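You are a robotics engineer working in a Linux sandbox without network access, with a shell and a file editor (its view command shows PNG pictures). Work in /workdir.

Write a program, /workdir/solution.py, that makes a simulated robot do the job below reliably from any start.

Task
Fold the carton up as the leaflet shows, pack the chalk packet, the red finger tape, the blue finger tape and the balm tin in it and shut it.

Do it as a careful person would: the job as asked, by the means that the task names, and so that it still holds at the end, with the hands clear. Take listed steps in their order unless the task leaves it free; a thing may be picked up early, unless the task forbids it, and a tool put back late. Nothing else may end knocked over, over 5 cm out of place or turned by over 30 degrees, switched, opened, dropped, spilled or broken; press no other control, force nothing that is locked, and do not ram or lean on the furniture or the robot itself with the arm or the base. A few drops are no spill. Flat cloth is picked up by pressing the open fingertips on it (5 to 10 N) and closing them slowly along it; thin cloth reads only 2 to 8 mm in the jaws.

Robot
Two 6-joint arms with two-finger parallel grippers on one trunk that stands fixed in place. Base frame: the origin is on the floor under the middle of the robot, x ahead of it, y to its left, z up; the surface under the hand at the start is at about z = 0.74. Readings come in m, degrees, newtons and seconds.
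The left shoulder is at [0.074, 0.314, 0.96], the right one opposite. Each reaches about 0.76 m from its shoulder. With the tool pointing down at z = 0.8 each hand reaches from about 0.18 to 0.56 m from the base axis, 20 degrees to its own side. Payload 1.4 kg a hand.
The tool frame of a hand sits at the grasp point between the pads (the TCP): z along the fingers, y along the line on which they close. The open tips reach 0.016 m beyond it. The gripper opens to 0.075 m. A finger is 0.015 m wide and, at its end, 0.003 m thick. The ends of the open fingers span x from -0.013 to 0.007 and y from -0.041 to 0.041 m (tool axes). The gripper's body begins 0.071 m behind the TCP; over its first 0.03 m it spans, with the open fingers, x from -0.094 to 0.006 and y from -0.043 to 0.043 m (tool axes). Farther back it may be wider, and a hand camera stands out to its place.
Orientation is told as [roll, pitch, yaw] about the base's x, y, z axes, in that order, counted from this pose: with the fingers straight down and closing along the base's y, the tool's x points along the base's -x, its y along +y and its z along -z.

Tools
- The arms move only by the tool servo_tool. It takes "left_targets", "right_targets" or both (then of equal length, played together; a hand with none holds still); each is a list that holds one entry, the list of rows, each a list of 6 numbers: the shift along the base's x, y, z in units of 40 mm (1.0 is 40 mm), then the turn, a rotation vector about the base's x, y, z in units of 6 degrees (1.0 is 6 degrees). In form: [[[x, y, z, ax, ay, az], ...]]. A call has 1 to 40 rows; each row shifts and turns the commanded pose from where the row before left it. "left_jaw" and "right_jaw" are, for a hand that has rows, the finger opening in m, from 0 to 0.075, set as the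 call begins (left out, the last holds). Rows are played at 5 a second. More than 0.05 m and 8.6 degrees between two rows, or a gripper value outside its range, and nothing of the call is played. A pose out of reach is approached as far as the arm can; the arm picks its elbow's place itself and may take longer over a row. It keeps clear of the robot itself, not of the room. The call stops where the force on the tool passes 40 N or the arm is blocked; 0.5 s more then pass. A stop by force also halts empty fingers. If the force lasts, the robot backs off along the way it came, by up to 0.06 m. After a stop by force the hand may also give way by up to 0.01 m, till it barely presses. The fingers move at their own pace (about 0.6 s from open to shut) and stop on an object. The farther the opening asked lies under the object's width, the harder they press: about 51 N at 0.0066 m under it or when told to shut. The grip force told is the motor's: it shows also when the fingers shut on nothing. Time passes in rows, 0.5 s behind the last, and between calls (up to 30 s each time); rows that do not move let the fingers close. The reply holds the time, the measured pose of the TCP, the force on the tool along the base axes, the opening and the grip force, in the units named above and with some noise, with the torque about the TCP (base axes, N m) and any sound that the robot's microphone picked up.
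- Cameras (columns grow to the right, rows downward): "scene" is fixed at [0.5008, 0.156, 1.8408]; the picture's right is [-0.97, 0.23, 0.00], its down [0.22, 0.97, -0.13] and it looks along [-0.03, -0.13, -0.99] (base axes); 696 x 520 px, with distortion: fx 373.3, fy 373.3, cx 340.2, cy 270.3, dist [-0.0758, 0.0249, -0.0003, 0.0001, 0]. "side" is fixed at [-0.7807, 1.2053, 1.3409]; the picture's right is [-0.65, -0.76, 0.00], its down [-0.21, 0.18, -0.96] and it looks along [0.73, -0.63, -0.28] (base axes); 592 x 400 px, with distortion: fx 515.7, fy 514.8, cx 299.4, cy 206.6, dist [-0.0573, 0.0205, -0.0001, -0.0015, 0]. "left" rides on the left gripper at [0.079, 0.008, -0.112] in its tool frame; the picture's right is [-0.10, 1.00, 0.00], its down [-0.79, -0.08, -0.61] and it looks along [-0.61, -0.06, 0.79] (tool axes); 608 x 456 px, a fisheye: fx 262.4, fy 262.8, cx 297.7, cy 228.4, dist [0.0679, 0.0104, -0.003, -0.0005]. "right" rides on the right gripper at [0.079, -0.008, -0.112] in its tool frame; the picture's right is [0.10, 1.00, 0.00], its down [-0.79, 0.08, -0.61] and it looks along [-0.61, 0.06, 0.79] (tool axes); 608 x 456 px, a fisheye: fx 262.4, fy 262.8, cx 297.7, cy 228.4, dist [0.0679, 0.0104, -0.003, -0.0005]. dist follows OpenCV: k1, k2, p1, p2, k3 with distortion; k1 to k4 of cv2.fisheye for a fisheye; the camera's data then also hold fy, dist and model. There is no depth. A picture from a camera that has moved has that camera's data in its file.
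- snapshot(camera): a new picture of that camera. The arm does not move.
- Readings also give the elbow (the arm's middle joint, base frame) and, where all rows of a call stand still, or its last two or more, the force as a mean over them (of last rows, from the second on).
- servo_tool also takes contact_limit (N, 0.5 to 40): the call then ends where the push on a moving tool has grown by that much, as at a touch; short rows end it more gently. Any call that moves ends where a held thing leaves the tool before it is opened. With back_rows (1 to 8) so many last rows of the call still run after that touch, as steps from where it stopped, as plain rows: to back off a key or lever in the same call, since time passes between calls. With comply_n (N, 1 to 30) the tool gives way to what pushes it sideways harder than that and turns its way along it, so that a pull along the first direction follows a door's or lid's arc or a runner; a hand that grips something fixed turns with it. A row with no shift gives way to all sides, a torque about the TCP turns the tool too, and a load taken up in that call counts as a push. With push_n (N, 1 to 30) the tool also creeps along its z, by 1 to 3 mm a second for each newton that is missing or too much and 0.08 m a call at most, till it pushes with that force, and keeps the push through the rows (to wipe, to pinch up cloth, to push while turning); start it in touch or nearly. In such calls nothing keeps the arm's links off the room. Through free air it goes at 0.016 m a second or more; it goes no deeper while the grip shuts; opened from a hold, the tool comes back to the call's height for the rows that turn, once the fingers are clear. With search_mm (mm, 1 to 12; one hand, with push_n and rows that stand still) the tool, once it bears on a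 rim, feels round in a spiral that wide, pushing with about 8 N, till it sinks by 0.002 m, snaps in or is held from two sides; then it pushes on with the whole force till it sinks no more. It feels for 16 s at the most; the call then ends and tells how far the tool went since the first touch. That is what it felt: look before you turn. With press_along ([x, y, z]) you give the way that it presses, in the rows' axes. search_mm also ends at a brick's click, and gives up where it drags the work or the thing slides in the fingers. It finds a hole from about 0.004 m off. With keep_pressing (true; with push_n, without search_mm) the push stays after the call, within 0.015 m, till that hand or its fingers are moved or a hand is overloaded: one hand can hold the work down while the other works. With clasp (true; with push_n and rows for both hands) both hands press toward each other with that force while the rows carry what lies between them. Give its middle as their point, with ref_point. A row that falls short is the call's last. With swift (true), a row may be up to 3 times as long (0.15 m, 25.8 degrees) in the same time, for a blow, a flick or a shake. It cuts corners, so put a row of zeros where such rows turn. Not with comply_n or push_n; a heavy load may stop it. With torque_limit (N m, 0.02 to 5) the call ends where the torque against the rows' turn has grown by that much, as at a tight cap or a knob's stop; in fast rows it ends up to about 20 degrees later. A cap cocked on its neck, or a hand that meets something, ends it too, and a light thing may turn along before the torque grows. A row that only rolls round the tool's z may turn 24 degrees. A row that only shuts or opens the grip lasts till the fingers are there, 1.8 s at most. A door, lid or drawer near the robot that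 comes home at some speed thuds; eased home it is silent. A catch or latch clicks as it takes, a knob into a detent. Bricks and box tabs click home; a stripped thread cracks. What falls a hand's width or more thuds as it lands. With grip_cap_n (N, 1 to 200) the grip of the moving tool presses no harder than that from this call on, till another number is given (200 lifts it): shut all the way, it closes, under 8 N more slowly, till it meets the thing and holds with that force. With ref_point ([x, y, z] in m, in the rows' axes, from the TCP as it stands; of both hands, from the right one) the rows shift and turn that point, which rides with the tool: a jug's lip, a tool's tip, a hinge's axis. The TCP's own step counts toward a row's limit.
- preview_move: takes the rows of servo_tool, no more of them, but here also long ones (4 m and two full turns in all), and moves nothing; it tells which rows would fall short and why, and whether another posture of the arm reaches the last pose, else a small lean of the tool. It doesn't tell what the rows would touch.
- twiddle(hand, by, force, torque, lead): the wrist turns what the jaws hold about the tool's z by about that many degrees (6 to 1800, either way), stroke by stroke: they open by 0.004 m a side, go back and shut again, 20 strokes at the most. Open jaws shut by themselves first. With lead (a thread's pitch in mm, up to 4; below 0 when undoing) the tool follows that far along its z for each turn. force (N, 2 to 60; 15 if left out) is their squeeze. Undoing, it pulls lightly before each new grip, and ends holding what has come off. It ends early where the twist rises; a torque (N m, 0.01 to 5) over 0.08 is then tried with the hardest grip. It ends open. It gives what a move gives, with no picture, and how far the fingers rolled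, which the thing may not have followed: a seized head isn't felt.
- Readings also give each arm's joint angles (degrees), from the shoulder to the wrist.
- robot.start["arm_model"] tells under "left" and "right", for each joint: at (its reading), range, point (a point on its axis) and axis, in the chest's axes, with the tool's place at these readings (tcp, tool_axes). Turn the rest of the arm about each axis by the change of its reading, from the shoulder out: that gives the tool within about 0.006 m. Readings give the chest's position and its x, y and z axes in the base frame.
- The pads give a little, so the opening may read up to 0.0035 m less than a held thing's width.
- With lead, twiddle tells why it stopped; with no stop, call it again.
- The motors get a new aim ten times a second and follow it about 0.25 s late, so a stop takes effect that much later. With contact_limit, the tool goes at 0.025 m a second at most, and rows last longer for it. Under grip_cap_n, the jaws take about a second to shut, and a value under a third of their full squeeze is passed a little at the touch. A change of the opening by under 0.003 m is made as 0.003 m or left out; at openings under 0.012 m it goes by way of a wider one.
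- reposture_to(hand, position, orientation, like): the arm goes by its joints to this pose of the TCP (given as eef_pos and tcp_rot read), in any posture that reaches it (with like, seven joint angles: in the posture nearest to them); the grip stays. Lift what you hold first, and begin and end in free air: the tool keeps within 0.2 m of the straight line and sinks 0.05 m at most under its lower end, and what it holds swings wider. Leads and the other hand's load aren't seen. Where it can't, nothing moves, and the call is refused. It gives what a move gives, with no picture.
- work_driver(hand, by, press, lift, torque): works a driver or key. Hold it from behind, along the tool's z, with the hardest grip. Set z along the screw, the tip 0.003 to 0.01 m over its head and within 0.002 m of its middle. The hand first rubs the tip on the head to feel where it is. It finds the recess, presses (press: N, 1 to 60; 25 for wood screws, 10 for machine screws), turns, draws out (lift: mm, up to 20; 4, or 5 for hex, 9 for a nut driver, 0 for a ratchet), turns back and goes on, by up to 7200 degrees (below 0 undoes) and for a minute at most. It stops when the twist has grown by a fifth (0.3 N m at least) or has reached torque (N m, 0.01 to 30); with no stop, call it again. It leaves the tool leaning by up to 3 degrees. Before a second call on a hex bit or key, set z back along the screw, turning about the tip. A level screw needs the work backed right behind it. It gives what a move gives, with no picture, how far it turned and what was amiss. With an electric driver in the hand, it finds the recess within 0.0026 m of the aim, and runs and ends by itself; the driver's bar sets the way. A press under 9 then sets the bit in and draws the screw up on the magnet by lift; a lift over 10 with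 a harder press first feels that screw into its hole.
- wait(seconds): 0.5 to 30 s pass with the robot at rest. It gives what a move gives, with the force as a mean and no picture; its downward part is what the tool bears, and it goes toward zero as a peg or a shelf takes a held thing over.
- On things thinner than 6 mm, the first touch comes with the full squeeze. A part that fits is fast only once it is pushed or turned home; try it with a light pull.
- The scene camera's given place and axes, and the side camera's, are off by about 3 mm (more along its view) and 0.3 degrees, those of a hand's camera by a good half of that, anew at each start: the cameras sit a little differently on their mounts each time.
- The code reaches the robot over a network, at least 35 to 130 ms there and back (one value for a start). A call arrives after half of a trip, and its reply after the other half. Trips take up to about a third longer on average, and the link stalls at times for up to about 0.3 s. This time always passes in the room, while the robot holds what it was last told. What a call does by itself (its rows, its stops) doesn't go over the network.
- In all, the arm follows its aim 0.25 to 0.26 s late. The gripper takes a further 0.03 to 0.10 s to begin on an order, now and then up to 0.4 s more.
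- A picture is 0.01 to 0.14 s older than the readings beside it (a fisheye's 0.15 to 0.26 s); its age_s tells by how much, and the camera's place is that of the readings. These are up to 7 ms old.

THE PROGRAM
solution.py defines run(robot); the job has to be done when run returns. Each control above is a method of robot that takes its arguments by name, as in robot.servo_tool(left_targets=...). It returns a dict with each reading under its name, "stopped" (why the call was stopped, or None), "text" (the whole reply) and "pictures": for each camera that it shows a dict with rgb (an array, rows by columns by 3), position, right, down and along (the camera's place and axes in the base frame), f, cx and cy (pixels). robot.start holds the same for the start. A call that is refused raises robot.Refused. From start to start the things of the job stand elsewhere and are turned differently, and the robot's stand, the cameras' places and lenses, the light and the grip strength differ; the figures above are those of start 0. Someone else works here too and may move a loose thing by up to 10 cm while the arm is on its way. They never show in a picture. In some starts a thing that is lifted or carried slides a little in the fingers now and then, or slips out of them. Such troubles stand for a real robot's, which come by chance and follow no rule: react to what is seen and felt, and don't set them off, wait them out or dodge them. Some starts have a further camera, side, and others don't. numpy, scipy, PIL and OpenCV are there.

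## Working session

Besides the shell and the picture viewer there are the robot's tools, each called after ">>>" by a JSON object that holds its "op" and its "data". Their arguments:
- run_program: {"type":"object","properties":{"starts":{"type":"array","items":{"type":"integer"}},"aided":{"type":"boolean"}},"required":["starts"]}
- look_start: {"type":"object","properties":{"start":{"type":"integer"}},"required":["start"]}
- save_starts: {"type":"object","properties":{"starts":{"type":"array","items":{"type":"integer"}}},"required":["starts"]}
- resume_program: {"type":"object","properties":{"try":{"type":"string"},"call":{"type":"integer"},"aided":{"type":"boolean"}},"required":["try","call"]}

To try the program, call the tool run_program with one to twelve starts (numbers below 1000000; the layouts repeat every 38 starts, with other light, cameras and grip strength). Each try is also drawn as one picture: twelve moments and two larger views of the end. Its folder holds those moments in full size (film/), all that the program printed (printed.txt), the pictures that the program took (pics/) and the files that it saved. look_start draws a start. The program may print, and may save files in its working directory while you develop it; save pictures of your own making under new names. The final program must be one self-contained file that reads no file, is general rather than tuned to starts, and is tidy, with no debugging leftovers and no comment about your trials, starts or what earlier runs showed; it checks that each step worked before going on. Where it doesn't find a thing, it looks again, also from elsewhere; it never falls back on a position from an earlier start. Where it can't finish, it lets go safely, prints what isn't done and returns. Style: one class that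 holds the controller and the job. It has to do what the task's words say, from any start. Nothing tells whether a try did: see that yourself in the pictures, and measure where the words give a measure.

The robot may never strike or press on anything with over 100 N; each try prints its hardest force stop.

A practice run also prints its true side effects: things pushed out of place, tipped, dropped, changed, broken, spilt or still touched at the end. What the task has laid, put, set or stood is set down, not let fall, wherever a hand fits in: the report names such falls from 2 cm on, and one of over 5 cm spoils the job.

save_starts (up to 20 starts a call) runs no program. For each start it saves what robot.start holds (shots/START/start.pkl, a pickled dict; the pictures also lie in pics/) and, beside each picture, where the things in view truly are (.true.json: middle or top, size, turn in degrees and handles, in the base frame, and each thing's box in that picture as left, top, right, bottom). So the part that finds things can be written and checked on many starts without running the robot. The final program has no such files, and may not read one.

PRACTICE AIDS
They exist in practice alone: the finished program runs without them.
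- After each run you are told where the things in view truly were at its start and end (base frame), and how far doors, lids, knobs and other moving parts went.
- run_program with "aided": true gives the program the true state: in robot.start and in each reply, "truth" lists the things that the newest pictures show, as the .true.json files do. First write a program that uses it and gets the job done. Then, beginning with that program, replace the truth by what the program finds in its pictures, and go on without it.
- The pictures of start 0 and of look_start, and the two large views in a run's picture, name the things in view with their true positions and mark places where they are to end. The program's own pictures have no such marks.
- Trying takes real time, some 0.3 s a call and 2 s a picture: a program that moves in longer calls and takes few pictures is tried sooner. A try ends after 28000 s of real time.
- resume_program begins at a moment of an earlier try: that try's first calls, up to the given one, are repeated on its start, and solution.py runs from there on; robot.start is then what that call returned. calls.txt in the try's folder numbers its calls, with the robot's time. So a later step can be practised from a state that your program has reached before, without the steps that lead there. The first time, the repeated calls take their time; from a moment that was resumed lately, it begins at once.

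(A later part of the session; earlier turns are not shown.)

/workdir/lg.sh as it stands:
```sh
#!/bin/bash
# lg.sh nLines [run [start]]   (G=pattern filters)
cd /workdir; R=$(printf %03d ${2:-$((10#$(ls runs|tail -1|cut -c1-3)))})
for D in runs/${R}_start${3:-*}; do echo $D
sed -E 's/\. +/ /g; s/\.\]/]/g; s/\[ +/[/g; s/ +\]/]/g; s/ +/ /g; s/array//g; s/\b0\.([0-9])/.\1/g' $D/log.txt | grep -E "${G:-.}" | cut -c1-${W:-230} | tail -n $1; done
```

>>> {"op": "run_program", "data": {"starts": [89,90,94,97,98,103,105,106,113,110]}}

```text
start 89: the program ran to its end; ended at 1526 s after 1500 calls; force stops 0; side effects: none; picture: runs/135_start89/film.png
truly, at the start (base frame, m): carton middle [0.461, 0.008, 0.741], turned 152.0 degrees; chalk packet middle [0.629, 0.253, 0.752], turned -139.0 degrees; carton inside top [0.46, 0.006, 0.743], turned 152.0 degrees; finger tape middle [0.589, 0.423, 0.75], turned 62.0 degrees; finger tape middle [0.525, -0.35, 0.75], turned 165.0 degrees; balm tin middle [0.452, -0.462, 0.75], turned -152.0 degrees; carton lid middle [0.363, -0.175, 0.741], turned to -0.0 degrees (shut 90.0, open 0.0); carton back wall middle [0.41, -0.086, 0.741], turned to -0.0 degrees (shut 90.0, open 0.0); carton right lid wing middle [0.264, -0.125, 0.741], turned to 0.0 degrees (shut 90.0, open 0.0); carton lid flap middle [0.317, -0.26, 0.741], turned to 0.0 degrees (shut 90.0, open 0.0); carton left lid wing middle [0.459, -0.23, 0.741], turned to 0.0 degrees (shut 90.0, open 0.0); carton right back ear middle [0.304, -0.028, 0.741], turned to 0.0 degrees (shut 90.0, open 0.0); carton left back ear middle [0.517, -0.142, 0.741], turned to 0.0 degrees (shut 90.0, open 0.0); carton right side middle [0.354, 0.065, 0.741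], turned to 0.0 degrees (shut 90.0, open 0.0); carton left side middle [0.567, -0.049, 0.741], turned to 0.0 degrees (shut 90.0, open 0.0); carton front wall middle [0.511, 0.102, 0.741], turned to -0.0 degrees (shut 90.0, open 0.0)
truly, at the end (base frame, m): carton middle [0.41, 0.047, 0.741], turned 179.0 degrees; chalk packet middle [0.367, 0.019, 0.755], turned 179.0 degrees; carton inside top [0.41, 0.045, 0.743], turned 179.0 degrees; finger tape middle [0.453, 0.015, 0.753], turned -43.0 degrees; finger tape middle [0.374, 0.09, 0.753], turned -105.0 degrees; carton right front ear middle [0.344, 0.127, 0.766], turned to 89.6 degrees (shut 90.0, open 0.0); carton wall top middle [0.411, 0.126, 0.79], turned to 93.9 degrees (shut 90.0, open 0.0); carton front wall middle [0.411, 0.129, 0.766], turned to 89.4 degrees (shut 90.0, open 0.0); carton inner wall middle [0.411, 0.122, 0.766], turned to 85.3 degrees (shut 90.0, open 0.0); carton lid flap middle [0.411, 0.117, 0.764], turned to 84.8 degrees (shut 90.0, open 0.0); carton right side middle [0.314, 0.049, 0.766], turned to 90.1 degrees (shut 90.0, open 0.0); carton left front ear middle [0.479, 0.124, 0.766], turned to 89.6 degrees (shut 90.0, open 0.0); carton right lid wing middle [0.318, 0.044, 0.768], turned to 90.6 degrees (shut 90.0, open 0.0); carton lid middle [0.41, 0.04, 0.787], turned to 94.9 degrees (shut 90.0, open 0.0); carton right back ear middle [0.34, -0.03, 0.766], turned to 89.4 degrees (shut 90.0, open 0.0); carton back wall middle [0.409, -0.036, 0.766], turned to 87.6 degrees (shut 90.0, open 0.0)
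truly, parts that move: carton lid turns from 90 (shut) to 0 (open) degrees: -0 at the start, -8.8 to 94.9 on the way, 94.9 at the end; carton back wall turns from 90 (shut) to 0 (open) degrees: -0 at the start, -0.1 to 90.5 on the way, 87.6 at the end; carton right lid wing turns from 90 (shut) to 0 (open) degrees: 0 at the start, 0 to 172 on the way, 90.6 at the end; carton lid flap turns from 90 (shut) to 0 (open) degrees: 0 at the start, 0 to 109.5 on the way, 84.8 at the end; carton left lid wing turns from 90 (shut) to 0 (open) degrees: 0 at the start, 0 to 172 on the way, 94 at the end; carton right back ear turns from 90 (shut) to 0 (open) degrees: 0 at the start, -73.6 to 163.4 on the way, 89.4 at the end; carton left back ear turns from 90 (shut) to 0 (open) degrees: 0 at the start, -34.8 to 166.9 on the way, 89.4 at the end; carton right side turns from 90 (shut) to 0 (open) degrees: 0 at the start, 0 to 159.3 on the way, 90.1 at the end
Trying again: stopped in row 28 (left hand): the arm was blocked (hand on something outside); the commanded pose is now the measured one

start 90: the program ran to its end; ended at 1732 s after 1598 calls; force stops 0; side effects: none; picture: runs/135_start90/film.png
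truly, at the start (base frame, m): carton middle [0.469, 0.162, 0.741], turned 162.0 degrees; chalk packet middle [0.553, 0.444, 0.752], turned -62.0 degrees; carton inside top [0.469, 0.16, 0.743], turned 162.0 degrees; finger tape middle [0.359, 0.483, 0.75], turned -14.0 degrees; finger tape middle [0.448, -0.23, 0.75], turned 130.0 degrees; balm tin middle [0.602, -0.217, 0.75], turned -119.0 degrees; carton right lid wing middle [0.3, -0.005, 0.741], turned to 0.0 degrees (shut 90.0, open 0.0); carton right side middle [0.353, 0.199, 0.741], turned to 0.0 degrees (shut 90.0, open 0.0); carton right front ear middle [0.386, 0.301, 0.741], turned to -0.0 degrees (shut 90.0, open 0.0); carton right back ear middle [0.322, 0.098, 0.741], turned to 0.0 degrees (shut 90.0, open 0.0); carton lid middle [0.407, -0.036, 0.741], turned to 0.0 degrees (shut 90.0, open 0.0); carton lid flap middle [0.378, -0.128, 0.741], turned to 0.0 degrees (shut 90.0, open 0.0); carton front wall middle [0.501, 0.263, 0.741], turned to -0.0 degrees (shut 90.0, open 0.0); carton back wall middle [0.437, 0.061, 0.741], turned to -0.0 degrees (shut 90.0, open 0.0); carton wall top middle [0.509, 0.29, 0.741], turned to -0.0 degrees (shut 90.0, open 0.0); carton inner wall middle [0.518, 0.316, 0.741], turned to -0.0 degrees (shut 90.0, open 0.0)
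truly, at the end (base frame, m): carton middle [0.416, 0.09, 0.741], turned 178.0 degrees; chalk packet middle [0.371, 0.064, 0.755], turned 177.0 degrees; carton inside top [0.416, 0.088, 0.743], turned 178.0 degrees; finger tape middle [0.459, 0.056, 0.753], turned -137.0 degrees; finger tape middle [0.381, 0.132, 0.753], turned -154.0 degrees; balm tin middle [0.459, 0.121, 0.753], turned -64.0 degrees; carton right front ear middle [0.352, 0.171, 0.766], turned to 89.6 degrees (shut 90.0, open 0.0); carton wall top middle [0.42, 0.168, 0.791], turned to 89.9 degrees (shut 90.0, open 0.0); carton front wall middle [0.42, 0.171, 0.766], turned to 89.4 degrees (shut 90.0, open 0.0); carton inner wall middle [0.419, 0.164, 0.766], turned to 89.2 degrees (shut 90.0, open 0.0); carton lid flap middle [0.419, 0.16, 0.764], turned to 84.9 degrees (shut 90.0, open 0.0); carton right side middle [0.32, 0.093, 0.766], turned to 90.2 degrees (shut 90.0, open 0.0); carton right lid wing middle [0.324, 0.089, 0.768], turned to 90.7 degrees (shut 90.0, open 0.0); carton left front ear middle [0.487, 0.165, 0.766], turned to 89.6 degrees (shut 90.0, open 0.0); carton lid middle [0.416, 0.082, 0.787], turned to 94.8 degrees (shut 90.0, open 0.0); carton right back ear middle [0.344, 0.014, 0.766], turned to 89.7 degrees (shut 90.0, open 0.0)
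truly, parts that move: carton right lid wing turns from 90 (shut) to 0 (open) degrees: 0 at the start, 0 to 172 on the way, 90.7 at the end; carton right side turns from 90 (shut) to 0 (open) degrees: 0 at the start, 0 to 158.4 on the way, 90.2 at the end; carton right front ear turns from 90 (shut) to 0 (open) degrees: -0 at the start, -71 to 165.4 on the way, 89.6 at the end; carton right back ear turns from 90 (shut) to 0 (open) degrees: 0 at the start, -70.9 to 170 on the way, 89.7 at the end; carton lid turns from 90 (shut) to 0 (open) degrees: 0 at the start, -1.5 to 94.9 on the way, 94.8 at the end; carton lid flap turns from 90 (shut) to 0 (open) degrees: 0 at the start, 0 to 113.5 on the way, 84.9 at the end; carton front wall turns from 90 (shut) to 0 (open) degrees: -0 at the start, -0.1 to 91.3 on the way, 89.4 at the end; carton back wall turns from 90 (shut) to 0 (open) degrees: -0 at the start, -0.1 to 90.6 on the way, 87.6 at the end
Trying again: the inner wall does not go over the ears

start 94: the program ran to its end; ended at 1553 s after 1478 calls; force stops 0; side effects: none; picture: runs/135_start94/film.png
truly, at the start (base frame, m): carton middle [0.411, 0.151, 0.741], turned -176.0 degrees; chalk packet middle [0.515, 0.543, 0.752], turned -8.0 degrees; carton inside top [0.411, 0.15, 0.743], turned -176.0 degrees; finger tape middle [0.373, 0.423, 0.75], turned -40.0 degrees; finger tape middle [0.668, -0.253, 0.75], turned -11.0 degrees; balm tin middle [0.565, -0.215, 0.75], turned -141.0 degrees; carton wall top middle [0.402, 0.285, 0.741], turned to -0.0 degrees (shut 90.0, open 0.0); carton inner wall middle [0.4, 0.313, 0.741], turned to -0.0 degrees (shut 90.0, open 0.0); carton front wall middle [0.404, 0.258, 0.741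], turned to -0.0 degrees (shut 90.0, open 0.0); carton right front ear middle [0.283, 0.251, 0.741], turned to -0.0 degrees (shut 90.0, open 0.0); carton left front ear middle [0.524, 0.266, 0.741], turned to -0.0 degrees (shut 90.0, open 0.0); carton right side middle [0.29, 0.144, 0.741], turned to 0.0 degrees (shut 90.0, open 0.0); carton left side middle [0.531, 0.159, 0.741], turned to 0.0 degrees (shut 90.0, open 0.0); carton back wall middle [0.417, 0.045, 0.741], turned to -0.0 degrees (shut 90.0, open 0.0); carton right back ear middle [0.297, 0.038, 0.741], turned to 0.0 degrees (shut 90.0, open 0.0); carton lid flap middle [0.43, -0.152, 0.741], turned to 0.0 degrees (shut 90.0, open 0.0)
truly, at the end (base frame, m): carton middle [0.408, 0.065, 0.741], turned 179.0 degrees; chalk packet middle [0.365, 0.036, 0.755], turned 0.0 degrees; carton inside top [0.408, 0.063, 0.743], turned 179.0 degrees; finger tape middle [0.452, 0.034, 0.753], turned -151.0 degrees; finger tape middle [0.373, 0.106, 0.753], turned 74.0 degrees; balm tin middle [0.452, 0.097, 0.753], turned -149.0 degrees; carton right front ear middle [0.342, 0.144, 0.766], turned to 89.6 degrees (shut 90.0, open 0.0); carton wall top middle [0.409, 0.143, 0.79], turned to 91.7 degrees (shut 90.0, open 0.0); carton front wall middle [0.409, 0.146, 0.766], turned to 89.4 degrees (shut 90.0, open 0.0); carton inner wall middle [0.409, 0.139, 0.766], turned to 87.5 degrees (shut 90.0, open 0.0); carton lid flap middle [0.409, 0.135, 0.765], turned to 85.3 degrees (shut 90.0, open 0.0); carton left front ear middle [0.476, 0.142, 0.766], turned to 89.6 degrees (shut 90.0, open 0.0); carton right side middle [0.312, 0.066, 0.766], turned to 90.2 degrees (shut 90.0, open 0.0); carton right lid wing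 middle [0.316, 0.061, 0.769], turned to 90.8 degrees (shut 90.0, open 0.0); carton lid middle [0.408, 0.057, 0.788], turned to 94.3 degrees (shut 90.0, open 0.0); carton right back ear middle [0.338, -0.013, 0.766], turned to 89.4 degrees (shut 90.0, open 0.0)
truly, parts that move: carton wall top turns from 90 (shut) to 0 (open) degrees: -0 at the start, -0 to 97.8 on the way, 91.7 at the end; carton inner wall turns from 90 (shut) to 0 (open) degrees: -0 at the start, -0.1 to 109.9 on the way, 87.5 at the end; carton front wall turns from 90 (shut) to 0 (open) degrees: -0 at the start, -0.1 to 90.8 on the way, 89.4 at the end; carton right front ear turns from 90 (shut) to 0 (open) degrees: -0 at the start, -71.1 to 166.1 on the way, 89.6 at the end; carton left front ear turns from 90 (shut) to 0 (open) degrees: -0 at the start, -36.1 to 166.2 on the way, 89.6 at the end; carton right side turns from 90 (shut) to 0 (open) degrees: 0 at the start, 0 to 158.5 on the way, 90.2 at the end; carton left side turns from 90 (shut) to 0 (open) degrees: 0 at the start, 0 to 148.5 on the way, 89.7 at the end; carton back wall turns from 90 (shut) to 0 (open) degrees: -0 at the start, -0.1 to 90.5 on the way, 87.5 at the end

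start 97: the program ran to its end; ended at 1628 s after 1567 calls; force stops 0; side effects: none; picture: runs/135_start97/film.png
truly, at the start (base frame, m): carton middle [0.351, -0.013, 0.741], turned 150.0 degrees; chalk packet middle [0.57, 0.334, 0.752], turned -167.0 degrees; carton inside top [0.35, -0.014, 0.743], turned 150.0 degrees; finger tape middle [0.414, 0.241, 0.75], turned 179.0 degrees; finger tape middle [0.435, -0.447, 0.75], turned 76.0 degrees; balm tin middle [0.489, -0.331, 0.75], turned -42.0 degrees; carton right side middle [0.246, 0.047, 0.741], turned to 0.0 degrees (shut 90.0, open 0.0); carton right front ear middle [0.299, 0.14, 0.741], turned to -0.0 degrees (shut 90.0, open 0.0); carton lid middle [0.248, -0.193, 0.741], turned to -0.0 degrees (shut 90.0, open 0.0); carton right back ear middle [0.193, -0.044, 0.741], turned to 0.0 degrees (shut 90.0, open 0.0); carton back wall middle [0.298, -0.105, 0.741], turned to -0.0 degrees (shut 90.0, open 0.0); carton left lid wing middle [0.342, -0.251, 0.741], turned to 0.0 degrees (shut 90.0, open 0.0); carton front wall middle [0.404, 0.079, 0.741], turned to -0.0 degrees (shut 90.0, open 0.0); carton left back ear middle [0.403, -0.165, 0.741], turned to 0.0 degrees (shut 90.0, open 0.0); carton wall top middle [0.418, 0.103, 0.741], turned to -0.0 degrees (shut 90.0, open 0.0); carton lid flap middle [0.2, -0.276, 0.741], turned to 0.0 degrees (shut 90.0, open 0.0)
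truly, at the end (base frame, m): carton middle [0.411, 0.075, 0.741], turned 179.0 degrees; chalk packet middle [0.369, 0.047, 0.755], turned 179.0 degrees; carton inside top [0.411, 0.073, 0.743], turned 179.0 degrees; finger tape middle [0.458, 0.046, 0.753], turned 100.0 degrees; finger tape middle [0.37, 0.113, 0.753], turned -171.0 degrees; balm tin middle [0.449, 0.107, 0.753], turned 28.0 degrees; carton right front ear middle [0.346, 0.155, 0.766], turned to 89.6 degrees (shut 90.0, open 0.0); carton wall top middle [0.413, 0.154, 0.79], turned to 93.8 degrees (shut 90.0, open 0.0); carton front wall middle [0.413, 0.157, 0.766], turned to 89.4 degrees (shut 90.0, open 0.0); carton inner wall middle [0.413, 0.15, 0.766], turned to 85.3 degrees (shut 90.0, open 0.0); carton lid flap middle [0.413, 0.145, 0.767], turned to 86.1 degrees (shut 90.0, open 0.0); carton right side middle [0.315, 0.077, 0.766], turned to 89.7 degrees (shut 90.0, open 0.0); carton left front ear middle [0.48, 0.152, 0.766], turned to 89.6 degrees (shut 90.0, open 0.0); carton right lid wing middle [0.319, 0.073, 0.77], turned to 89.8 degrees (shut 90.0, open 0.0); carton lid middle [0.411, 0.068, 0.789], turned to 93.6 degrees (shut 90.0, open 0.0); carton right back ear middle [0.34, -0.002, 0.766], turned to 89.4 degrees (shut 90.0, open 0.0)
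truly, parts that move: carton right side turns from 90 (shut) to 0 (open) degrees: 0 at the start, 0 to 158.9 on the way, 89.7 at the end; carton right front ear turns from 90 (shut) to 0 (open) degrees: -0 at the start, -72.5 to 165.6 on the way, 89.6 at the end; carton lid turns from 90 (shut) to 0 (open) degrees: -0 at the start, -1.6 to 94.9 on the way, 93.6 at the end; carton right back ear turns from 90 (shut) to 0 (open) degrees: 0 at the start, -72.4 to 162 on the way, 89.4 at the end; carton back wall turns from 90 (shut) to 0 (open) degrees: -0 at the start, -0.1 to 90.5 on the way, 87.5 at the end; carton left lid wing turns from 90 (shut) to 0 (open) degrees: 0 at the start, 0 to 172 on the way, 92.6 at the end; carton front wall turns from 90 (shut) to 0 (open) degrees: -0 at the start, -0.1 to 91.2 on the way, 89.4 at the end; carton left back ear turns from 90 (shut) to 0 (open) degrees: 0 at the start, -34.8 to 165.3 on the way, 89.5 at the end

start 98: the program ran to its end; ended at 1624 s after 1519 calls; force stops 0; side effects: none; picture: runs/135_start98/film.png
truly, at the start (base frame, m): carton middle [0.446, -0.018, 0.741], turned 168.0 degrees; chalk packet middle [0.375, 0.365, 0.752], turned 114.0 degrees; carton inside top [0.446, -0.02, 0.743], turned 168.0 degrees; finger tape middle [0.585, 0.295, 0.75], turned -139.0 degrees; finger tape middle [0.6, -0.28, 0.75], turned 64.0 degrees; balm tin middle [0.668, -0.381, 0.75], turned -23.0 degrees; carton right front ear middle [0.351, 0.113, 0.741], turned to -0.0 degrees (shut 90.0, open 0.0); carton right side middle [0.328, 0.008, 0.741], turned to 0.0 degrees (shut 90.0, open 0.0); carton lid flap middle [0.381, -0.315, 0.741], turned to 0.0 degrees (shut 90.0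, open 0.0); carton wall top middle [0.475, 0.113, 0.741], turned to -0.0 degrees (shut 90.0, open 0.0); carton inner wall middle [0.481, 0.14, 0.741], turned to -0.0 degrees (shut 90.0, open 0.0); carton front wall middle [0.469, 0.086, 0.741], turned to -0.0 degrees (shut 90.0, open 0.0); carton right lid wing middle [0.292, -0.2, 0.741], turned to 0.0 degrees (shut 90.0, open 0.0); carton right back ear middle [0.305, -0.095, 0.741], turned to 0.0 degrees (shut 90.0, open 0.0); carton lid middle [0.401, -0.22, 0.741], turned to 0.0 degrees (shut 90.0, open 0.0); carton left front ear middle [0.587, 0.061, 0.741], turned to -0.0 degrees (shut 90.0, open 0.0)
truly, at the end (base frame, m): carton middle [0.406, 0.048, 0.741], turned 180.0 degrees; chalk packet middle [0.368, 0.02, 0.755], turned 179.0 degrees; carton inside top [0.406, 0.046, 0.743], turned 180.0 degrees; finger tape middle [0.45, 0.02, 0.753], turned 132.0 degrees; finger tape middle [0.367, 0.092, 0.753], turned 91.0 degrees; balm tin middle [0.447, 0.083, 0.753], turned 74.0 degrees; carton right front ear middle [0.339, 0.127, 0.766], turned to 89.6 degrees (shut 90.0, open 0.0); carton wall top middle [0.407, 0.126, 0.791], turned to 88.9 degrees (shut 90.0, open 0.0); carton front wall middle [0.407, 0.129, 0.766], turned to 89.4 degrees (shut 90.0, open 0.0); carton inner wall middle [0.407, 0.122, 0.767], turned to 90.3 degrees (shut 90.0, open 0.0); carton lid flap middle [0.407, 0.118, 0.764], turned to 84.8 degrees (shut 90.0, open 0.0); carton left front ear middle [0.474, 0.125, 0.766], turned to 89.6 degrees (shut 90.0, open 0.0); carton right side middle [0.31, 0.048, 0.766], turned to 90.0 degrees (shut 90.0, open 0.0); carton right lid wing middle [0.314, 0.044, 0.768], turned to 90.6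 degrees (shut 90.0, open 0.0); carton lid middle [0.406, 0.041, 0.787], turned to 94.9 degrees (shut 90.0, open 0.0); carton right back ear middle [0.336, -0.03, 0.766], turned to 89.4 degrees (shut 90.0, open 0.0)
truly, parts that move: carton right front ear turns from 90 (shut) to 0 (open) degrees: -0 at the start, -72.5 to 166.3 on the way, 89.6 at the end; carton right side turns from 90 (shut) to 0 (open) degrees: 0 at the start, 0 to 158.9 on the way, 90 at the end; carton lid flap turns from 90 (shut) to 0 (open) degrees: 0 at the start, 0 to 111.3 on the way, 84.8 at the end; carton wall top turns from 90 (shut) to 0 (open) degrees: -0 at the start, -0 to 97.7 on the way, 88.9 at the end; carton inner wall turns from 90 (shut) to 0 (open) degrees: -0 at the start, -0 to 110.1 on the way, 90.3 at the end; carton front wall turns from 90 (shut) to 0 (open) degrees: -0 at the start, -0.1 to 90.7 on the way, 89.4 at the end; carton right lid wing turns from 90 (shut) to 0 (open) degrees: 0 at the start, 0 to 172 on the way, 90.6 at the end; carton right back ear turns from 90 (shut) to 0 (open) degrees: 0 at the start, -72.4 to 163.2 on the way, 89.4 at the end
Trying again: stopped in row 29 (right hand): the arm was blocked (hand on something outside); the commanded pose is now the measured one

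start 103: the program ran to its end; ended at 1315 s after 1202 calls; force stops 0; side effects: none; picture: runs/135_start103/film.png
truly, at the start (base frame, m): carton middle [0.346, 0.053, 0.741], turned 156.0 degrees; chalk packet middle [0.518, 0.311, 0.752], turned 40.0 degrees; carton inside top [0.345, 0.052, 0.743], turned 156.0 degrees; finger tape middle [0.381, 0.372, 0.75], turned 81.0 degrees; finger tape middle [0.633, -0.27, 0.75], turned -166.0 degrees; balm tin middle [0.413, -0.427, 0.75], turned 42.0 degrees; carton lid middle [0.262, -0.136, 0.741], turned to -0.0 degrees (shut 90.0, open 0.0); carton back wall middle [0.303, -0.044, 0.741], turned to -0.0 degrees (shut 90.0, open 0.0); carton left lid wing middle [0.362, -0.184, 0.741], turned to 0.0 degrees (shut 90.0, open 0.0); carton left back ear middle [0.414, -0.092, 0.741], turned to 0.0 degrees (shut 90.0, open 0.0); carton lid flap middle [0.223, -0.225, 0.741], turned to 0.0 degrees (shut 90.0, open 0.0); carton right lid wing middle [0.159, -0.094, 0.741], turned to 0.0 degrees (shut 90.0, open 0.0); carton right side middle [0.235, 0.102, 0.741], turned to 0.0 degrees (shut 90.0, open 0.0); carton right back ear middle [0.192, 0.005, 0.741], turned to 0.0 degrees (shut 90.0, open 0.0); carton right front ear middle [0.278, 0.201, 0.741], turned to -0.0 degrees (shut 90.0, open 0.0); carton left side middle [0.456, 0.004, 0.741], turned to 0.0 degrees (shut 90.0, open 0.0)
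truly, at the end (base frame, m): carton middle [0.409, 0.054, 0.741], turned 179.0 degrees; chalk packet middle [0.519, 0.328, 0.752], turned 4.0 degrees; carton inside top [0.409, 0.053, 0.743], turned 179.0 degrees; finger tape middle [0.381, 0.372, 0.75], turned 81.0 degrees; finger tape middle [0.633, -0.27, 0.75], turned -166.0 degrees; balm tin middle [0.413, -0.427, 0.75], turned 42.0 degrees; carton lid flap middle [0.403, -0.199, 0.869], turned to 54.8 degrees (shut 90.0, open 0.0); carton lid middle [0.404, -0.133, 0.809], turned to -1.6 degrees (shut 90.0, open 0.0); carton left lid wing middle [0.494, -0.128, 0.827], turned to 96.2 degrees (shut 90.0, open 0.0); carton right lid wing middle [0.313, -0.124, 0.827], turned to 90.4 degrees (shut 90.0, open 0.0); carton right front ear middle [0.344, 0.134, 0.766], turned to 89.6 degrees (shut 90.0, open 0.0); carton back wall middle [0.406, -0.048, 0.755], turned to 33.5 degrees (shut 90.0, open 0.0); carton wall top middle [0.411, 0.133, 0.791], turned to 89.3 degrees (shut 90.0, open 0.0); carton front wall middle [0.411, 0.136, 0.766], turned to 89.4 degrees (shut 90.0, open 0.0); carton left back ear middle [0.476, -0.026, 0.766], turned to 88.0 degrees (shut 90.0, open 0.0); carton inner wall middle [0.411, 0.129, 0.767], turned to 89.9 degrees (shut 90.0, open 0.0)
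truly, parts that move: carton lid turns from 90 (shut) to 0 (open) degrees: -0 at the start, -1.6 to 8.7 on the way, -1.6 at the end; carton back wall turns from 90 (shut) to 0 (open) degrees: -0 at the start, -0.1 to 90 on the way, 33.5 at the end; carton left lid wing turns from 90 (shut) to 0 (open) degrees: 0 at the start, 0 to 172 on the way, 96.2 at the end; carton left back ear turns from 90 (shut) to 0 (open) degrees: 0 at the start, -30.4 to 165.7 on the way, 88 at the end; carton lid flap turns from 90 (shut) to 0 (open) degrees: 0 at the start, 0 to 114.1 on the way, 54.8 at the end; carton right lid wing turns from 90 (shut) to 0 (open) degrees: 0 at the start, 0 to 172 on the way, 90.4 at the end; carton right side turns from 90 (shut) to 0 (open) degrees: 0 at the start, 0 to 158.2 on the way, 90 at the end; carton right back ear turns from 90 (shut) to 0 (open) degrees: 0 at the start, -70.1 to 162.9 on the way, 85.4 at the end
Trying again: the right hand cannot reach [ 0.405 -0.266  0.945]
The right hand could not draw back: the right hand cannot reach [ 0.405 -0.266  0.945]
The right hand could not draw back: the right hand cannot reach [ 0.405 -0.266  0.945]
Trying again: the right hand cannot reach [ 0.405 -0.266  0.945]
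The right hand could not draw back: the right hand cannot reach [ 0.405 -0.266  0.945]
Trying again: the right hand cannot reach [ 0.405 -0.266  0.945]
The right hand could not draw back: the right hand cannot reach [ 0.405 -0.266  0.945]
Trying again: the right hand cannot reach [ 0.405 -0.266  0.945]
The right hand could not draw back: the right hand cannot reach [ 0.405 -0.266  0.945]
Trying again: the right hand cannot reach [ 0.405 -0.266  0.945]
The right hand could not draw back: the right hand cannot reach [ 0.405 -0.266  0.945]
Gave up: the back wall does not come up. Not done: folding the back wall up; packing; shutting the lid
The right hand could not draw back: the right hand cannot reach [ 0.405 -0.266  0.945]

start 105: the program ran to its end; ended at 1574 s after 1511 calls; force stops 0; side effects: none; picture: runs/135_start105/film.png
truly, at the start (base frame, m): carton middle [0.502, 0.09, 0.741], turned -175.0 degrees; chalk packet middle [0.541, 0.473, 0.752], turned 153.0 degrees; carton inside top [0.502, 0.088, 0.743], turned -175.0 degrees; finger tape middle [0.449, 0.305, 0.75], turned -61.0 degrees; finger tape middle [0.464, -0.297, 0.75], turned -49.0 degrees; balm tin middle [0.665, -0.35, 0.75], turned 146.0 degrees; carton right front ear middle [0.373, 0.187, 0.741], turned to -0.0 degrees (shut 90.0, open 0.0); carton inner wall middle [0.489, 0.251, 0.741], turned to 0.0 degrees (shut 90.0, open 0.0); carton lid flap middle [0.528, -0.213, 0.741], turned to 0.0 degrees (shut 90.0, open 0.0); carton right lid wing middle [0.409, -0.129, 0.741], turned to 0.0 degrees (shut 90.0, open 0.0); carton wall top middle [0.491, 0.223, 0.741], turned to -0.0 degrees (shut 90.0, open 0.0); carton front wall middle [0.493, 0.196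, 0.741], turned to -0.0 degrees (shut 90.0, open 0.0)
truly, at the end (base frame, m): carton middle [0.411, 0.076, 0.741], turned 180.0 degrees; chalk packet middle [0.37, 0.051, 0.755], turned 179.0 degrees; carton inside top [0.411, 0.074, 0.743], turned 180.0 degrees; finger tape middle [0.453, 0.049, 0.753], turned -150.0 degrees; finger tape middle [0.369, 0.116, 0.753], turned 41.0 degrees; balm tin middle [0.451, 0.112, 0.753], turned -123.0 degrees; carton right front ear middle [0.344, 0.154, 0.766], turned to 89.6 degrees (shut 90.0, open 0.0); carton wall top middle [0.411, 0.154, 0.79], turned to 94.2 degrees (shut 90.0, open 0.0); carton front wall middle [0.411, 0.158, 0.766], turned to 89.4 degrees (shut 90.0, open 0.0); carton inner wall middle [0.411, 0.151, 0.766], turned to 84.9 degrees (shut 90.0, open 0.0); carton lid flap middle [0.411, 0.146, 0.766], turned to 85.4 degrees (shut 90.0, open 0.0); carton left front ear middle [0.478, 0.154, 0.766], turned to 89.6 degrees (shut 90.0, open 0.0); carton right side middle [0.314, 0.076, 0.766], turned to 90.2 degrees (shut 90.0, open 0.0); carton right lid wing middle [0.319, 0.071, 0.769], turned to 90.2 degrees (shut 90.0, open 0.0); carton lid middle [0.411, 0.069, 0.788], turned to 94.2 degrees (shut 90.0, open 0.0); carton right back ear middle [0.342, -0.003, 0.766], turned to 89.5 degrees (shut 90.0, open 0.0)
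truly, parts that move: carton right front ear turns from 90 (shut) to 0 (open) degrees: -0 at the start, -70.8 to 166.3 on the way, 89.6 at the end; carton inner wall turns from 90 (shut) to 0 (open) degrees: 0 at the start, -0.2 to 108.8 on the way, 84.9 at the end; carton lid flap turns from 90 (shut) to 0 (open) degrees: 0 at the start, 0 to 115.7 on the way, 85.4 at the end; carton right lid wing turns from 90 (shut) to 0 (open) degrees: 0 at the start, 0 to 172 on the way, 90.2 at the end; carton wall top turns from 90 (shut) to 0 (open) degrees: -0 at the start, -0.1 to 97.9 on the way, 94.2 at the end; carton front wall turns from 90 (shut) to 0 (open) degrees: -0 at the start, -0.1 to 90.8 on the way, 89.4 at the end; carton right side turns from 90 (shut) to 0 (open) degrees: 0 at the start, 0 to 158.4 on the way, 90.2 at the end; carton right back ear turns from 90 (shut) to 0 (open) degrees: 0 at the start, -70.7 to 170.4 on the way, 89.5 at the end

start 106: the program ran to its end; ended at 1648 s after 1490 calls; force stops 0; side effects: none; picture: runs/135_start106/film.png
truly, at the start (base frame, m): carton middle [0.432, 0.123, 0.741], turned -158.0 degrees; chalk packet middle [0.58, 0.322, 0.752], turned 98.0 degrees; carton inside top [0.433, 0.122, 0.743], turned -158.0 degrees; finger tape middle [0.336, 0.389, 0.75], turned 156.0 degrees; finger tape middle [0.409, -0.254, 0.75], turned -98.0 degrees; balm tin middle [0.469, -0.358, 0.75], turned -3.0 degrees; carton wall top middle [0.381, 0.248, 0.741], turned to -0.0 degrees (shut 90.0, open 0.0); carton front wall middle [0.392, 0.222, 0.741], turned to -0.0 degrees (shut 90.0, open 0.0); carton inner wall middle [0.371, 0.273, 0.741], turned to -0.0 degrees (shut 90.0,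 open 0.0); carton right front ear middle [0.279, 0.177, 0.741], turned to -0.0 degrees (shut 90.0, open 0.0); carton right side middle [0.32, 0.077, 0.741], turned to 0.0 degrees (shut 90.0, open 0.0); carton left front ear middle [0.503, 0.269, 0.741], turned to -0.0 degrees (shut 90.0, open 0.0); carton right back ear middle [0.36, -0.02, 0.741], turned to 0.0 degrees (shut 90.0, open 0.0); carton left side middle [0.544, 0.17, 0.741], turned to 0.0 degrees (shut 90.0, open 0.0); carton right lid wing middle [0.41, -0.113, 0.741], turned to 0.0 degrees (shut 90.0, open 0.0); carton back wall middle [0.472, 0.025, 0.741], turned to -0.0 degrees (shut 90.0, open 0.0)
truly, at the end (base frame, m): carton middle [0.404, 0.059, 0.741], turned 180.0 degrees; chalk packet middle [0.366, 0.031, 0.755], turned 0.0 degrees; carton inside top [0.404, 0.058, 0.743], turned 180.0 degrees; finger tape middle [0.45, 0.029, 0.753], turned 47.0 degrees; finger tape middle [0.367, 0.102, 0.753], turned -16.0 degrees; balm tin middle [0.448, 0.095, 0.753], turned 94.0 degrees; carton right front ear middle [0.337, 0.138, 0.766], turned to 89.6 degrees (shut 90.0, open 0.0); carton wall top middle [0.404, 0.138, 0.79], turned to 93.0 degrees (shut 90.0, open 0.0); carton front wall middle [0.404, 0.141, 0.766], turned to 89.4 degrees (shut 90.0, open 0.0); carton inner wall middle [0.404, 0.134, 0.766], turned to 86.1 degrees (shut 90.0, open 0.0); carton lid flap middle [0.404, 0.129, 0.767], turned to 86.0 degrees (shut 90.0, open 0.0); carton left front ear middle [0.471, 0.137, 0.766], turned to 89.6 degrees (shut 90.0, open 0.0); carton right side middle [0.307, 0.06, 0.766], turned to 90.0 degrees (shut 90.0, open 0.0); carton right lid wing middle [0.312, 0.055, 0.77], turned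 to 90.7 degrees (shut 90.0, open 0.0); carton lid middle [0.404, 0.052, 0.789], turned to 93.6 degrees (shut 90.0, open 0.0); carton right back ear middle [0.334, -0.019, 0.766], turned to 89.4 degrees (shut 90.0, open 0.0)
truly, parts that move: carton wall top turns from 90 (shut) to 0 (open) degrees: -0 at the start, -0 to 97.6 on the way, 93 at the end; carton front wall turns from 90 (shut) to 0 (open) degrees: -0 at the start, -0.1 to 90.9 on the way, 89.4 at the end; carton inner wall turns from 90 (shut) to 0 (open) degrees: -0 at the start, -0.2 to 109 on the way, 86.1 at the end; carton right front ear turns from 90 (shut) to 0 (open) degrees: -0 at the start, -71.4 to 165.4 on the way, 89.6 at the end; carton right side turns from 90 (shut) to 0 (open) degrees: 0 at the start, 0 to 158.6 on the way, 90 at the end; carton left front ear turns from 90 (shut) to 0 (open) degrees: -0 at the start, -37.1 to 166.3 on the way, 89.6 at the end; carton right back ear turns from 90 (shut) to 0 (open) degrees: 0 at the start, -71.4 to 162.3 on the way, 89.4 at the end; carton left side turns from 90 (shut) to 0 (open) degrees: 0 at the start, 0 to 148.7 on the way, 89.7 at the end

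start 113: the program ran to its end; ended at 805 s after 749 calls; force stops 0; side effects: none; picture: runs/135_start113/film.png
truly, at the start (base frame, m): carton middle [0.514, 0.051, 0.741], turned 148.0 degrees; chalk packet middle [0.718, 0.278, 0.752], turned -12.0 degrees; carton inside top [0.513, 0.05, 0.743], turned 148.0 degrees; finger tape middle [0.608, 0.305, 0.75], turned 66.0 degrees; finger tape middle [0.657, -0.414, 0.75], turned 23.0 degrees; balm tin middle [0.423, -0.341, 0.75], turned 50.0 degrees; carton lid flap middle [0.355, -0.207, 0.741], turned to 0.0 degrees (shut 90.0, open 0.0); carton lid middle [0.405, -0.125, 0.741], turned to -0.0 degrees (shut 90.0, open 0.0); carton right front ear middle [0.468, 0.206, 0.741], turned to -0.0 degrees (shut 90.0, open 0.0); carton right side middle [0.411, 0.115, 0.741], turned to 0.0 degrees (shut 90.0, open 0.0); carton left lid wing middle [0.498, -0.186, 0.741], turned to 0.0 degrees (shut 90.0, open 0.0); carton right lid wing middle [0.309, -0.07, 0.741], turned to 0.0 degrees (shut 90.0, open 0.0); carton back wall middle [0.458, -0.039, 0.741], turned to -0.0 degrees (shut 90.0, open 0.0); carton right back ear middle [0.356, 0.025, 0.741], turned to 0.0 degrees (shut 90.0, open 0.0); carton front wall middle [0.57, 0.142, 0.741], turned to -0.0 degrees (shut 90.0, open 0.0); carton left back ear middle [0.561, -0.102, 0.741], turned to 0.0 degrees (shut 90.0, open 0.0)
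truly, at the end (base frame, m): carton middle [0.42, 0.054, 0.742], turned 179.0 degrees; chalk packet middle [0.718, 0.278, 0.752], turned -12.0 degrees; carton inside top [0.42, 0.053, 0.743], turned 179.0 degrees; finger tape middle [0.587, 0.358, 0.75], turned 73.0 degrees; finger tape middle [0.657, -0.414, 0.75], turned 23.0 degrees; balm tin middle [0.423, -0.341, 0.75], turned 50.0 degrees; carton lid flap middle [0.418, -0.249, 0.742], turned to 0.0 degrees (shut 90.0, open 0.0); carton right front ear middle [0.307, 0.156, 0.767], turned to -40.4 degrees (shut 90.0, open 0.0); carton inner wall middle [0.422, 0.216, 0.742], turned to -0.0 degrees (shut 90.0, open 0.0); carton right lid wing middle [0.308, -0.155, 0.742], turned to 0.1 degrees (shut 90.0, open 0.0); carton wall top middle [0.422, 0.188, 0.742], turned to -0.0 degrees (shut 90.0, open 0.0); carton front wall middle [0.421, 0.161, 0.742], turned to 0.0 degrees (shut 90.0, open 0.0); carton lid middle [0.418, -0.153, 0.741], turned to -0.0 degrees (shut 90.0, open 0.0); carton right side middle [0.325, 0.055, 0.766], turned to 92.0 degrees (shut 90.0, open 0.0); carton left front ear middle [0.527, 0.159, 0.766], turned to -17.3 degrees (shut 90.0, open 0.0); carton right back ear middle [0.348, -0.037, 0.765], turned to 59.9 degrees (shut 90.0, open 0.0)
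truly, parts that move: carton lid flap turns from 90 (shut) to 0 (open) degrees: 0 at the start, 0 to 0.1 on the way, 0 at the end; carton lid turns from 90 (shut) to 0 (open) degrees: -0 at the start, -0 to -0 on the way, -0 at the end; carton right front ear turns from 90 (shut) to 0 (open) degrees: -0 at the start, -71.9 to -0 on the way, -40.4 at the end; carton right side turns from 90 (shut) to 0 (open) degrees: 0 at the start, 0 to 158.7 on the way, 92 at the end; carton left lid wing turns from 90 (shut) to 0 (open) degrees: 0 at the start, 0 to 0.1 on the way, 0.1 at the end; carton right lid wing turns from 90 (shut) to 0 (open) degrees: 0 at the start, 0 to 0.1 on the way, 0.1 at the end; carton back wall turns from 90 (shut) to 0 (open) degrees: -0 at the start, -0 to -0 on the way, 0 at the end; carton right back ear turns from 90 (shut) to 0 (open) degrees: 0 at the start, -71.9 to 105.9 on the way, 59.9 at the end
Gave up: the right back ear does not stay in. Not done: folding the ears in; folding the front wall up and rolling it in; creasing the lid's wings and flap; folding the back wall up; packing; shutting the lid

start 110: the program ran to its end; ended at 1853 s after 1645 calls; force stops 0; side effects: none; picture: runs/135_start110/film.png
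truly, at the start (base frame, m): carton middle [0.502, 0.021, 0.741], turned 163.0 degrees; chalk packet middle [0.565, 0.425, 0.752], turned -29.0 degrees; carton inside top [0.502, 0.019, 0.743], turned 163.0 degrees; finger tape middle [0.44, 0.276, 0.75], turned 155.0 degrees; finger tape middle [0.527, -0.408, 0.75], turned -83.0 degrees; balm tin middle [0.611, -0.361, 0.75], turned -164.0 degrees; carton lid flap middle [0.414, -0.27, 0.741], turned to 0.0 degrees (shut 90.0, open 0.0); carton right lid wing middle [0.335, -0.149, 0.741], turned to 0.0 degrees (shut 90.0, open 0.0); carton lid middle [0.442, -0.178, 0.741], turned to -0.0 degrees (shut 90.0, open 0.0); carton right front ear middle [0.418, 0.159, 0.741], turned to -0.0 degrees (shut 90.0, open 0.0)
truly, at the end (base frame, m): carton middle [0.422, 0.046, 0.741], turned 179.0 degrees; chalk packet middle [0.379, 0.019, 0.755], turned 0.0 degrees; carton inside top [0.422, 0.044, 0.743], turned 179.0 degrees; finger tape middle [0.468, 0.017, 0.753], turned 67.0 degrees; finger tape middle [0.381, 0.082, 0.753], turned 15.0 degrees; balm tin middle [0.461, 0.084, 0.753], turned -95.0 degrees; carton right front ear middle [0.356, 0.125, 0.766], turned to 89.6 degrees (shut 90.0, open 0.0); carton wall top middle [0.423, 0.125, 0.791], turned to 88.9 degrees (shut 90.0, open 0.0); carton front wall middle [0.423, 0.128, 0.766], turned to 89.4 degrees (shut 90.0, open 0.0); carton inner wall middle [0.423, 0.121, 0.767], turned to 90.2 degrees (shut 90.0, open 0.0); carton lid flap middle [0.423, 0.116, 0.764], turned to 84.9 degrees (shut 90.0, open 0.0); carton left front ear middle [0.49, 0.124, 0.766], turned to 89.6 degrees (shut 90.0, open 0.0); carton right side middle [0.325, 0.047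, 0.766], turned to 90.1 degrees (shut 90.0, open 0.0); carton right lid wing middle [0.33, 0.042, 0.768], turned to 89.6 degrees (shut 90.0, open 0.0); carton lid middle [0.422, 0.039, 0.787], turned to 94.8 degrees (shut 90.0, open 0.0); carton back wall middle [0.421, -0.037, 0.766], turned to 87.6 degrees (shut 90.0, open 0.0)
truly, parts that move: carton lid flap turns from 90 (shut) to 0 (open) degrees: 0 at the start, 0 to 113.1 on the way, 84.9 at the end; carton right lid wing turns from 90 (shut) to 0 (open) degrees: 0 at the start, 0 to 172 on the way, 89.6 at the end; carton lid turns from 90 (shut) to 0 (open) degrees: -0 at the start, -3.5 to 94.8 on the way, 94.8 at the end; carton right front ear turns from 90 (shut) to 0 (open) degrees: -0 at the start, -73 to 165.7 on the way, 89.6 at the end; carton right back ear turns from 90 (shut) to 0 (open) degrees: 0 at the start, -73 to 163.5 on the way, 89.4 at the end; carton right side turns from 90 (shut) to 0 (open) degrees: 0 at the start, 0 to 159.1 on the way, 90.1 at the end; carton back wall turns from 90 (shut) to 0 (open) degrees: -0 at the start, -0.1 to 90.5 on the way, 87.6 at the end; carton front wall turns from 90 (shut) to 0 (open) degrees: -0 at the start, -0.1 to 90.7 on the way, 89.4 at the end
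Trying again: stopped in row 28 (left hand): the arm was blocked (hand on something outside); the commanded pose is now the measured one
Trying again: the right hand cannot reach [ 0.52  -0.134  0.82 ]
Trying again: the carton does not look as expected
```

```bash
cd /workdir; python3 sm.py 135 | cut -c1-900
```

```text
103:|room@266 asidech C|br ....|s P 26? S 88?|br ..|s P 20? S 95?|e E 48? Q 83?|e E 47? Q 87?|e E 50? Q 90?|e E 52? Q 93?|rs 82? S 89?|rs 88?|fr@772 P 16? L 44?,19?|roll_front ♪ T|w P 23? S 99?|w P 26? S 97?|fl P 25? S 59?|bk@1130 LL 16? PB <1191 right cannot reach [ 0.405 -0.266 0.945]' ['> <1198 right cannot reach [ 0.405 -0.266 0.945]' ['> <1199 right cannot reach [ 0.405 -0.266 0.945]' ['> <1200 right cannot reach [ 0.405 -0.266 0.945]' ['> <1201 right cannot reach [ 0.405 -0.266 0.945]' ['> 1201 EXC [('logged', 1928), ('f', 1955), ('fold_back', 1513), ('persist', 469)] Fault('the back wall does not come up')
|end@1201
105:|room@256 asidere C asidebl C|br ...|s P 27? S 90?|br ..|s P 28? S 95?|e E 43? Q 76? Q 91?|e E 47? Q 90?|e E 50? Q 90?|e E 49? Q 91?|rs 83? S 91?|rs 87? S 93?|fr@786 P 11? L 44?,20?|roll_front ♪ T|w P 24? S 99?|w P 29? S 97?|fl P 25? S 60?|bk@1132 LL 16? PB 33?|cha@1201 C|red C|blu C|bal C|shut@1369 CL PL 85?,97?|end@1510
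106:|room@256 asidebl C searchre asidech C|br ...|s P 25? S 89?|br ..|s P 27? S 95?|e E 46? Q 83?|e E 50? Q 90?|e E 48? Q 89?|e E 50? Q 91?|rs 83? S 91?|rs 89?|fr@770 P 14? L 44?,20?|roll_front ♪ T|w P 24? S 95?|w P 24? S 95?|fl P 26? S 54?|bk@1115 LL 16? PB 33?|cha@1184 C|red C|blu C|bal C|shut@1356 CL PL 86?,95?|end@1489
110:|room@261 asidere C|br ...|s P <365 row 28 left : arm was blocked on something o> 22? S 89?|br . <447 right cannot reach [ 0.52 -0.134 0.82 ]' ['d> <472 carton does not look as expected' ['<lambda>>|s P 29? S 95?|br ..|e E 45? Q 83?|e E 47? Q 87?|e E 52? Q 92?|e E 49? Q 91?|rs 83? S 90?|rs 87? S 93?|fr@840 P 17? L 48?,13?|roll_front ♪ T|w P 21? S 97?|w P <1051 work is too near for right ' ['act', 1471, '>|br .... P S|br ..|fl P 28? S 56?|bk@1271 LL 16? PB 34?|cha@1340 C|red C|blu C|bal C|shut@1513 CL PL 88?,94?|end@1644
113:|room@256 asidere C|br ....|s P 25? S 89?|br ...|s P 19? S 95?|br ..|e E 4? E 3? E 1? E 1? E 3? E 1? E 3? E 3? 740 EXC [('logged', 1928), ('fold_ears', 1249), ('f', 1955), ('fold_ear', 1282), ('fold', 1089), ('persist', 469)] Fault('the right back ear does not stay in')
|end@748
89:|room@256|br ...|s P <336 row 28 left : arm was blocked on something o> 25? S 89?|br ..|s P 32? S 96?|e E 44? Q 83?|e E 52? Q 91?|e E 49? Q 90?|e E 51? Q 91?|rs 83? S 90?|rs 87? S 93?|fr@732 P 15? L 45?,20?|roll_front|roll_front ♪ T|w P 23? S 96?|w P 29? S 96?|fl P 25? S 56?|bk@1120 LL 14? PB 33?|cha@1189 C|red C|blu C|bal C|shut@1362 CL PL 86?,96?|end@1499
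90:|room@256 asidebl C asideba C|br ....|s P 26? S 89?|br ..|s P 27? S 95?|e E 42? Q 74? Q 90?|e E 48? Q 88?|e E 49? Q 91?|e E 50? Q 91?|rs 83? S 90?|rs 86? S 92?|fr@827 P 15? L 45?,19?|roll_front <902 inner wall does not go over ears' ['act_or_s>|roll_front ♪ T|w P 21? S 100?|w P 28? S 97?|fl P 24? S 58?|bk@1218 LL 16? PB 32?|cha@1287 C|red C|blu C|bal C|shut@1460 CL PL 87?,95?|end@1597
94:|room@256 asideba C|br ...|s P 25? S 89?|br ..|s P 21? S 95?|e E 47? Q 82?|e E 52? Q 90?|e E 50? Q 91?|e E 50? Q 90?|rs 84? S 90?|rs 87? S 93?|fr@748 P 14? L 44?,19?|roll_front ♪ T|w P 23? S 96?|w P 25? S 96?|fl P 25? S 56?|bk@1099 LL 15? PB 33?|cha@1168 C|red C|blu C|bal C|shut@1342 CL PL 87?,95?|end@1477
97:|room@281 asidere C asideba C|br ....|s P 26? S 89?|br ..|s P 31? S 95?|e E 45? Q 81?|e E 46? Q 88?|e E 50? Q 90?|e E 50? Q 91?|rs 83? S 91?|rs 88?|fr@810 P 14? L 44?,20?|roll_front ♪ T|w P 23? S 97?|w P 23? S 97?|fl P 9? P 46? S 63?|bk@1193 LL 15? PB 32?|cha@1262 C|red C|blu C|bal C|shut@1433 CL PL 86?,95?|end@1566
98:|room@271 asidebl C|br ...|s P 27? S 90?|br ..|s P 28? S 95?|e E 43? Q 84?|e E 46? Q 86?|e E 49? Q 90?|e E 50? Q 91?|rs 84? S 91?|rs 86? S 93?|fr@779 P 14? L 45?,21?|roll_front ♪ T|w P <931 row 29 right : arm was blocked on something > 21? S 95?|w P 23? S 96?|fl P 25? S 53?|bk@1134 LL 15? PB 32?|cha@1203 C|red C|blu C|bal C|shut@1384 CL PL 87?,95?|end@1518
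```

```bash
cd /workdir && ./lg.sh 32 135 113; ./lg.sh 28 135 103 | cut -c1-260
```

```text
runs/135_start113
463 le [.454 .051] 182.7 q=.75
486 le [.461 .058] 180.5 q=.69
486 #### fold_side 1 t=508 real=449
491 le [.462 .058] 180.5 q=.65
493 > start_fold left .0 .0
514 le [.461 .058] 180.5 q=.60 rs=19
521 > swing left 18.832 150.0 12.0 15.0
554 le [.463 .058] 180.4 q=.70 rs=95 rfe=-41 rbe=-41
554 #### bring t=592 real=541
559 le [.462 .058] 180.1 q=.64
582 le [.42 .057] 179.9 q=.70
584 #### fold_ear right 1 t=628 real=578
589 ri [.418 .057] 179.9 q=.71 rbe=-39
596 > start_ear right -38.783
614 ri [.419 .057] 179.7 q=.74 rbe=4
614 > start_ear right 3.546
632 ri [.419 .057] 179.6 q=.70 rbe=3
632 > start_ear right 3.375
650 ri [.42 .057] 179.7 q=.73 rbe=1
650 > start_ear right .509
668 ri [.42 .057] 179.6 q=.70 rbe=1
668 > start_ear right .714
686 ri [.419 .057] 179.7 q=.70 rbe=3
686 > start_ear right 3.29
704 ri [.419 .056] 179.7 q=.69 rbe=1
704 > start_ear right .923
722 ri [.419 .056] 179.7 q=.69 rbe=3
722 > start_ear right 3.49
740 ri [.419 .056] 179.8 q=.71 rbe=3
740 EXC [('logged', 1928), ('fold_ears', 1249), ('f', 1955), ('fold_ear', 1282), ('fold', 1089), ('persist', 469)] Fault('the right back ear does not stay in')
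748 #### end t=805 real=787
749 truth {}
runs/135_start103
939 ri [.413 .056] 178.7 q=.84 lw=23
946 > swing right 23.181 168.0 14.0
986 ri [.414 .056] 178.7 q=.78 lw=99
986 #### crease_wing 1 t=1055 real=1086
991 ri [.413 .058] 178.9 q=.69
995 > start_fold right .0 .0
1015 ri [.413 .056] 178.4 q=.79 rw=26
1022 > swing right 25.721 168.0 14.0
1058 ri [.412 .056] 178.4 q=.66 rw=97
1058 #### crease_flap t=1131 real=1166
1063 ri [.414 .055] 178.4 q=.89
1067 > start_fold right .0 .0
1095 ri [.413 .054] 178.4 q=.88 f=25
1102 > swing right 25.311 112.0
1130 ri [.413 .054] 178.6 q=.85 f=59
1130 #### fold_back t=1209 real=1246
1135 ri [.412 .055] 178.4 q=.78
1144 > lift_lid
1161 ri [.414 .054] 178.4 q=.83 bw=16
1161 > push_back_wall
1191 !! FAULT Fault('the right hand cannot reach [.405 -.266 .945]') [('<lambda>', 1514), ('peer', 1067), ('travel', 1020), ('rise', 1015), ('move', 656), ('line', 650)] 
1198 !! FAULT Fault('the right hand cannot reach [.405 -.266 .945]') [('<lambda>', 1514), ('peer', 1067), ('travel', 1020), ('rise', 1015), ('move', 656), ('line', 650)] 
1199 !! FAULT Fault('the right hand cannot reach [.405 -.266 .945]') [('<lambda>', 1514), ('peer', 1067), ('travel', 1020), ('rise', 1015), ('move', 656), ('line', 650)] 
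1200 !! FAULT Fault('the right hand cannot reach [.405 -.266 .945]') [('<lambda>', 1514), ('peer', 1067), ('travel', 1020), ('rise', 1015), ('move', 656), ('line', 650)] 
1201 !! FAULT Fault('the right hand cannot reach [.405 -.266 .945]') [('<lambda>', 1514), ('peer', 1067), ('travel', 1020), ('rise', 1015), ('move', 656), ('line', 650)] 
1201 EXC [('logged', 1928), ('f', 1955), ('fold_back', 1513), ('persist', 469)] Fault('the back wall does not come up')
1201 #### end t=1314 real=1372
1202 truth {}
```

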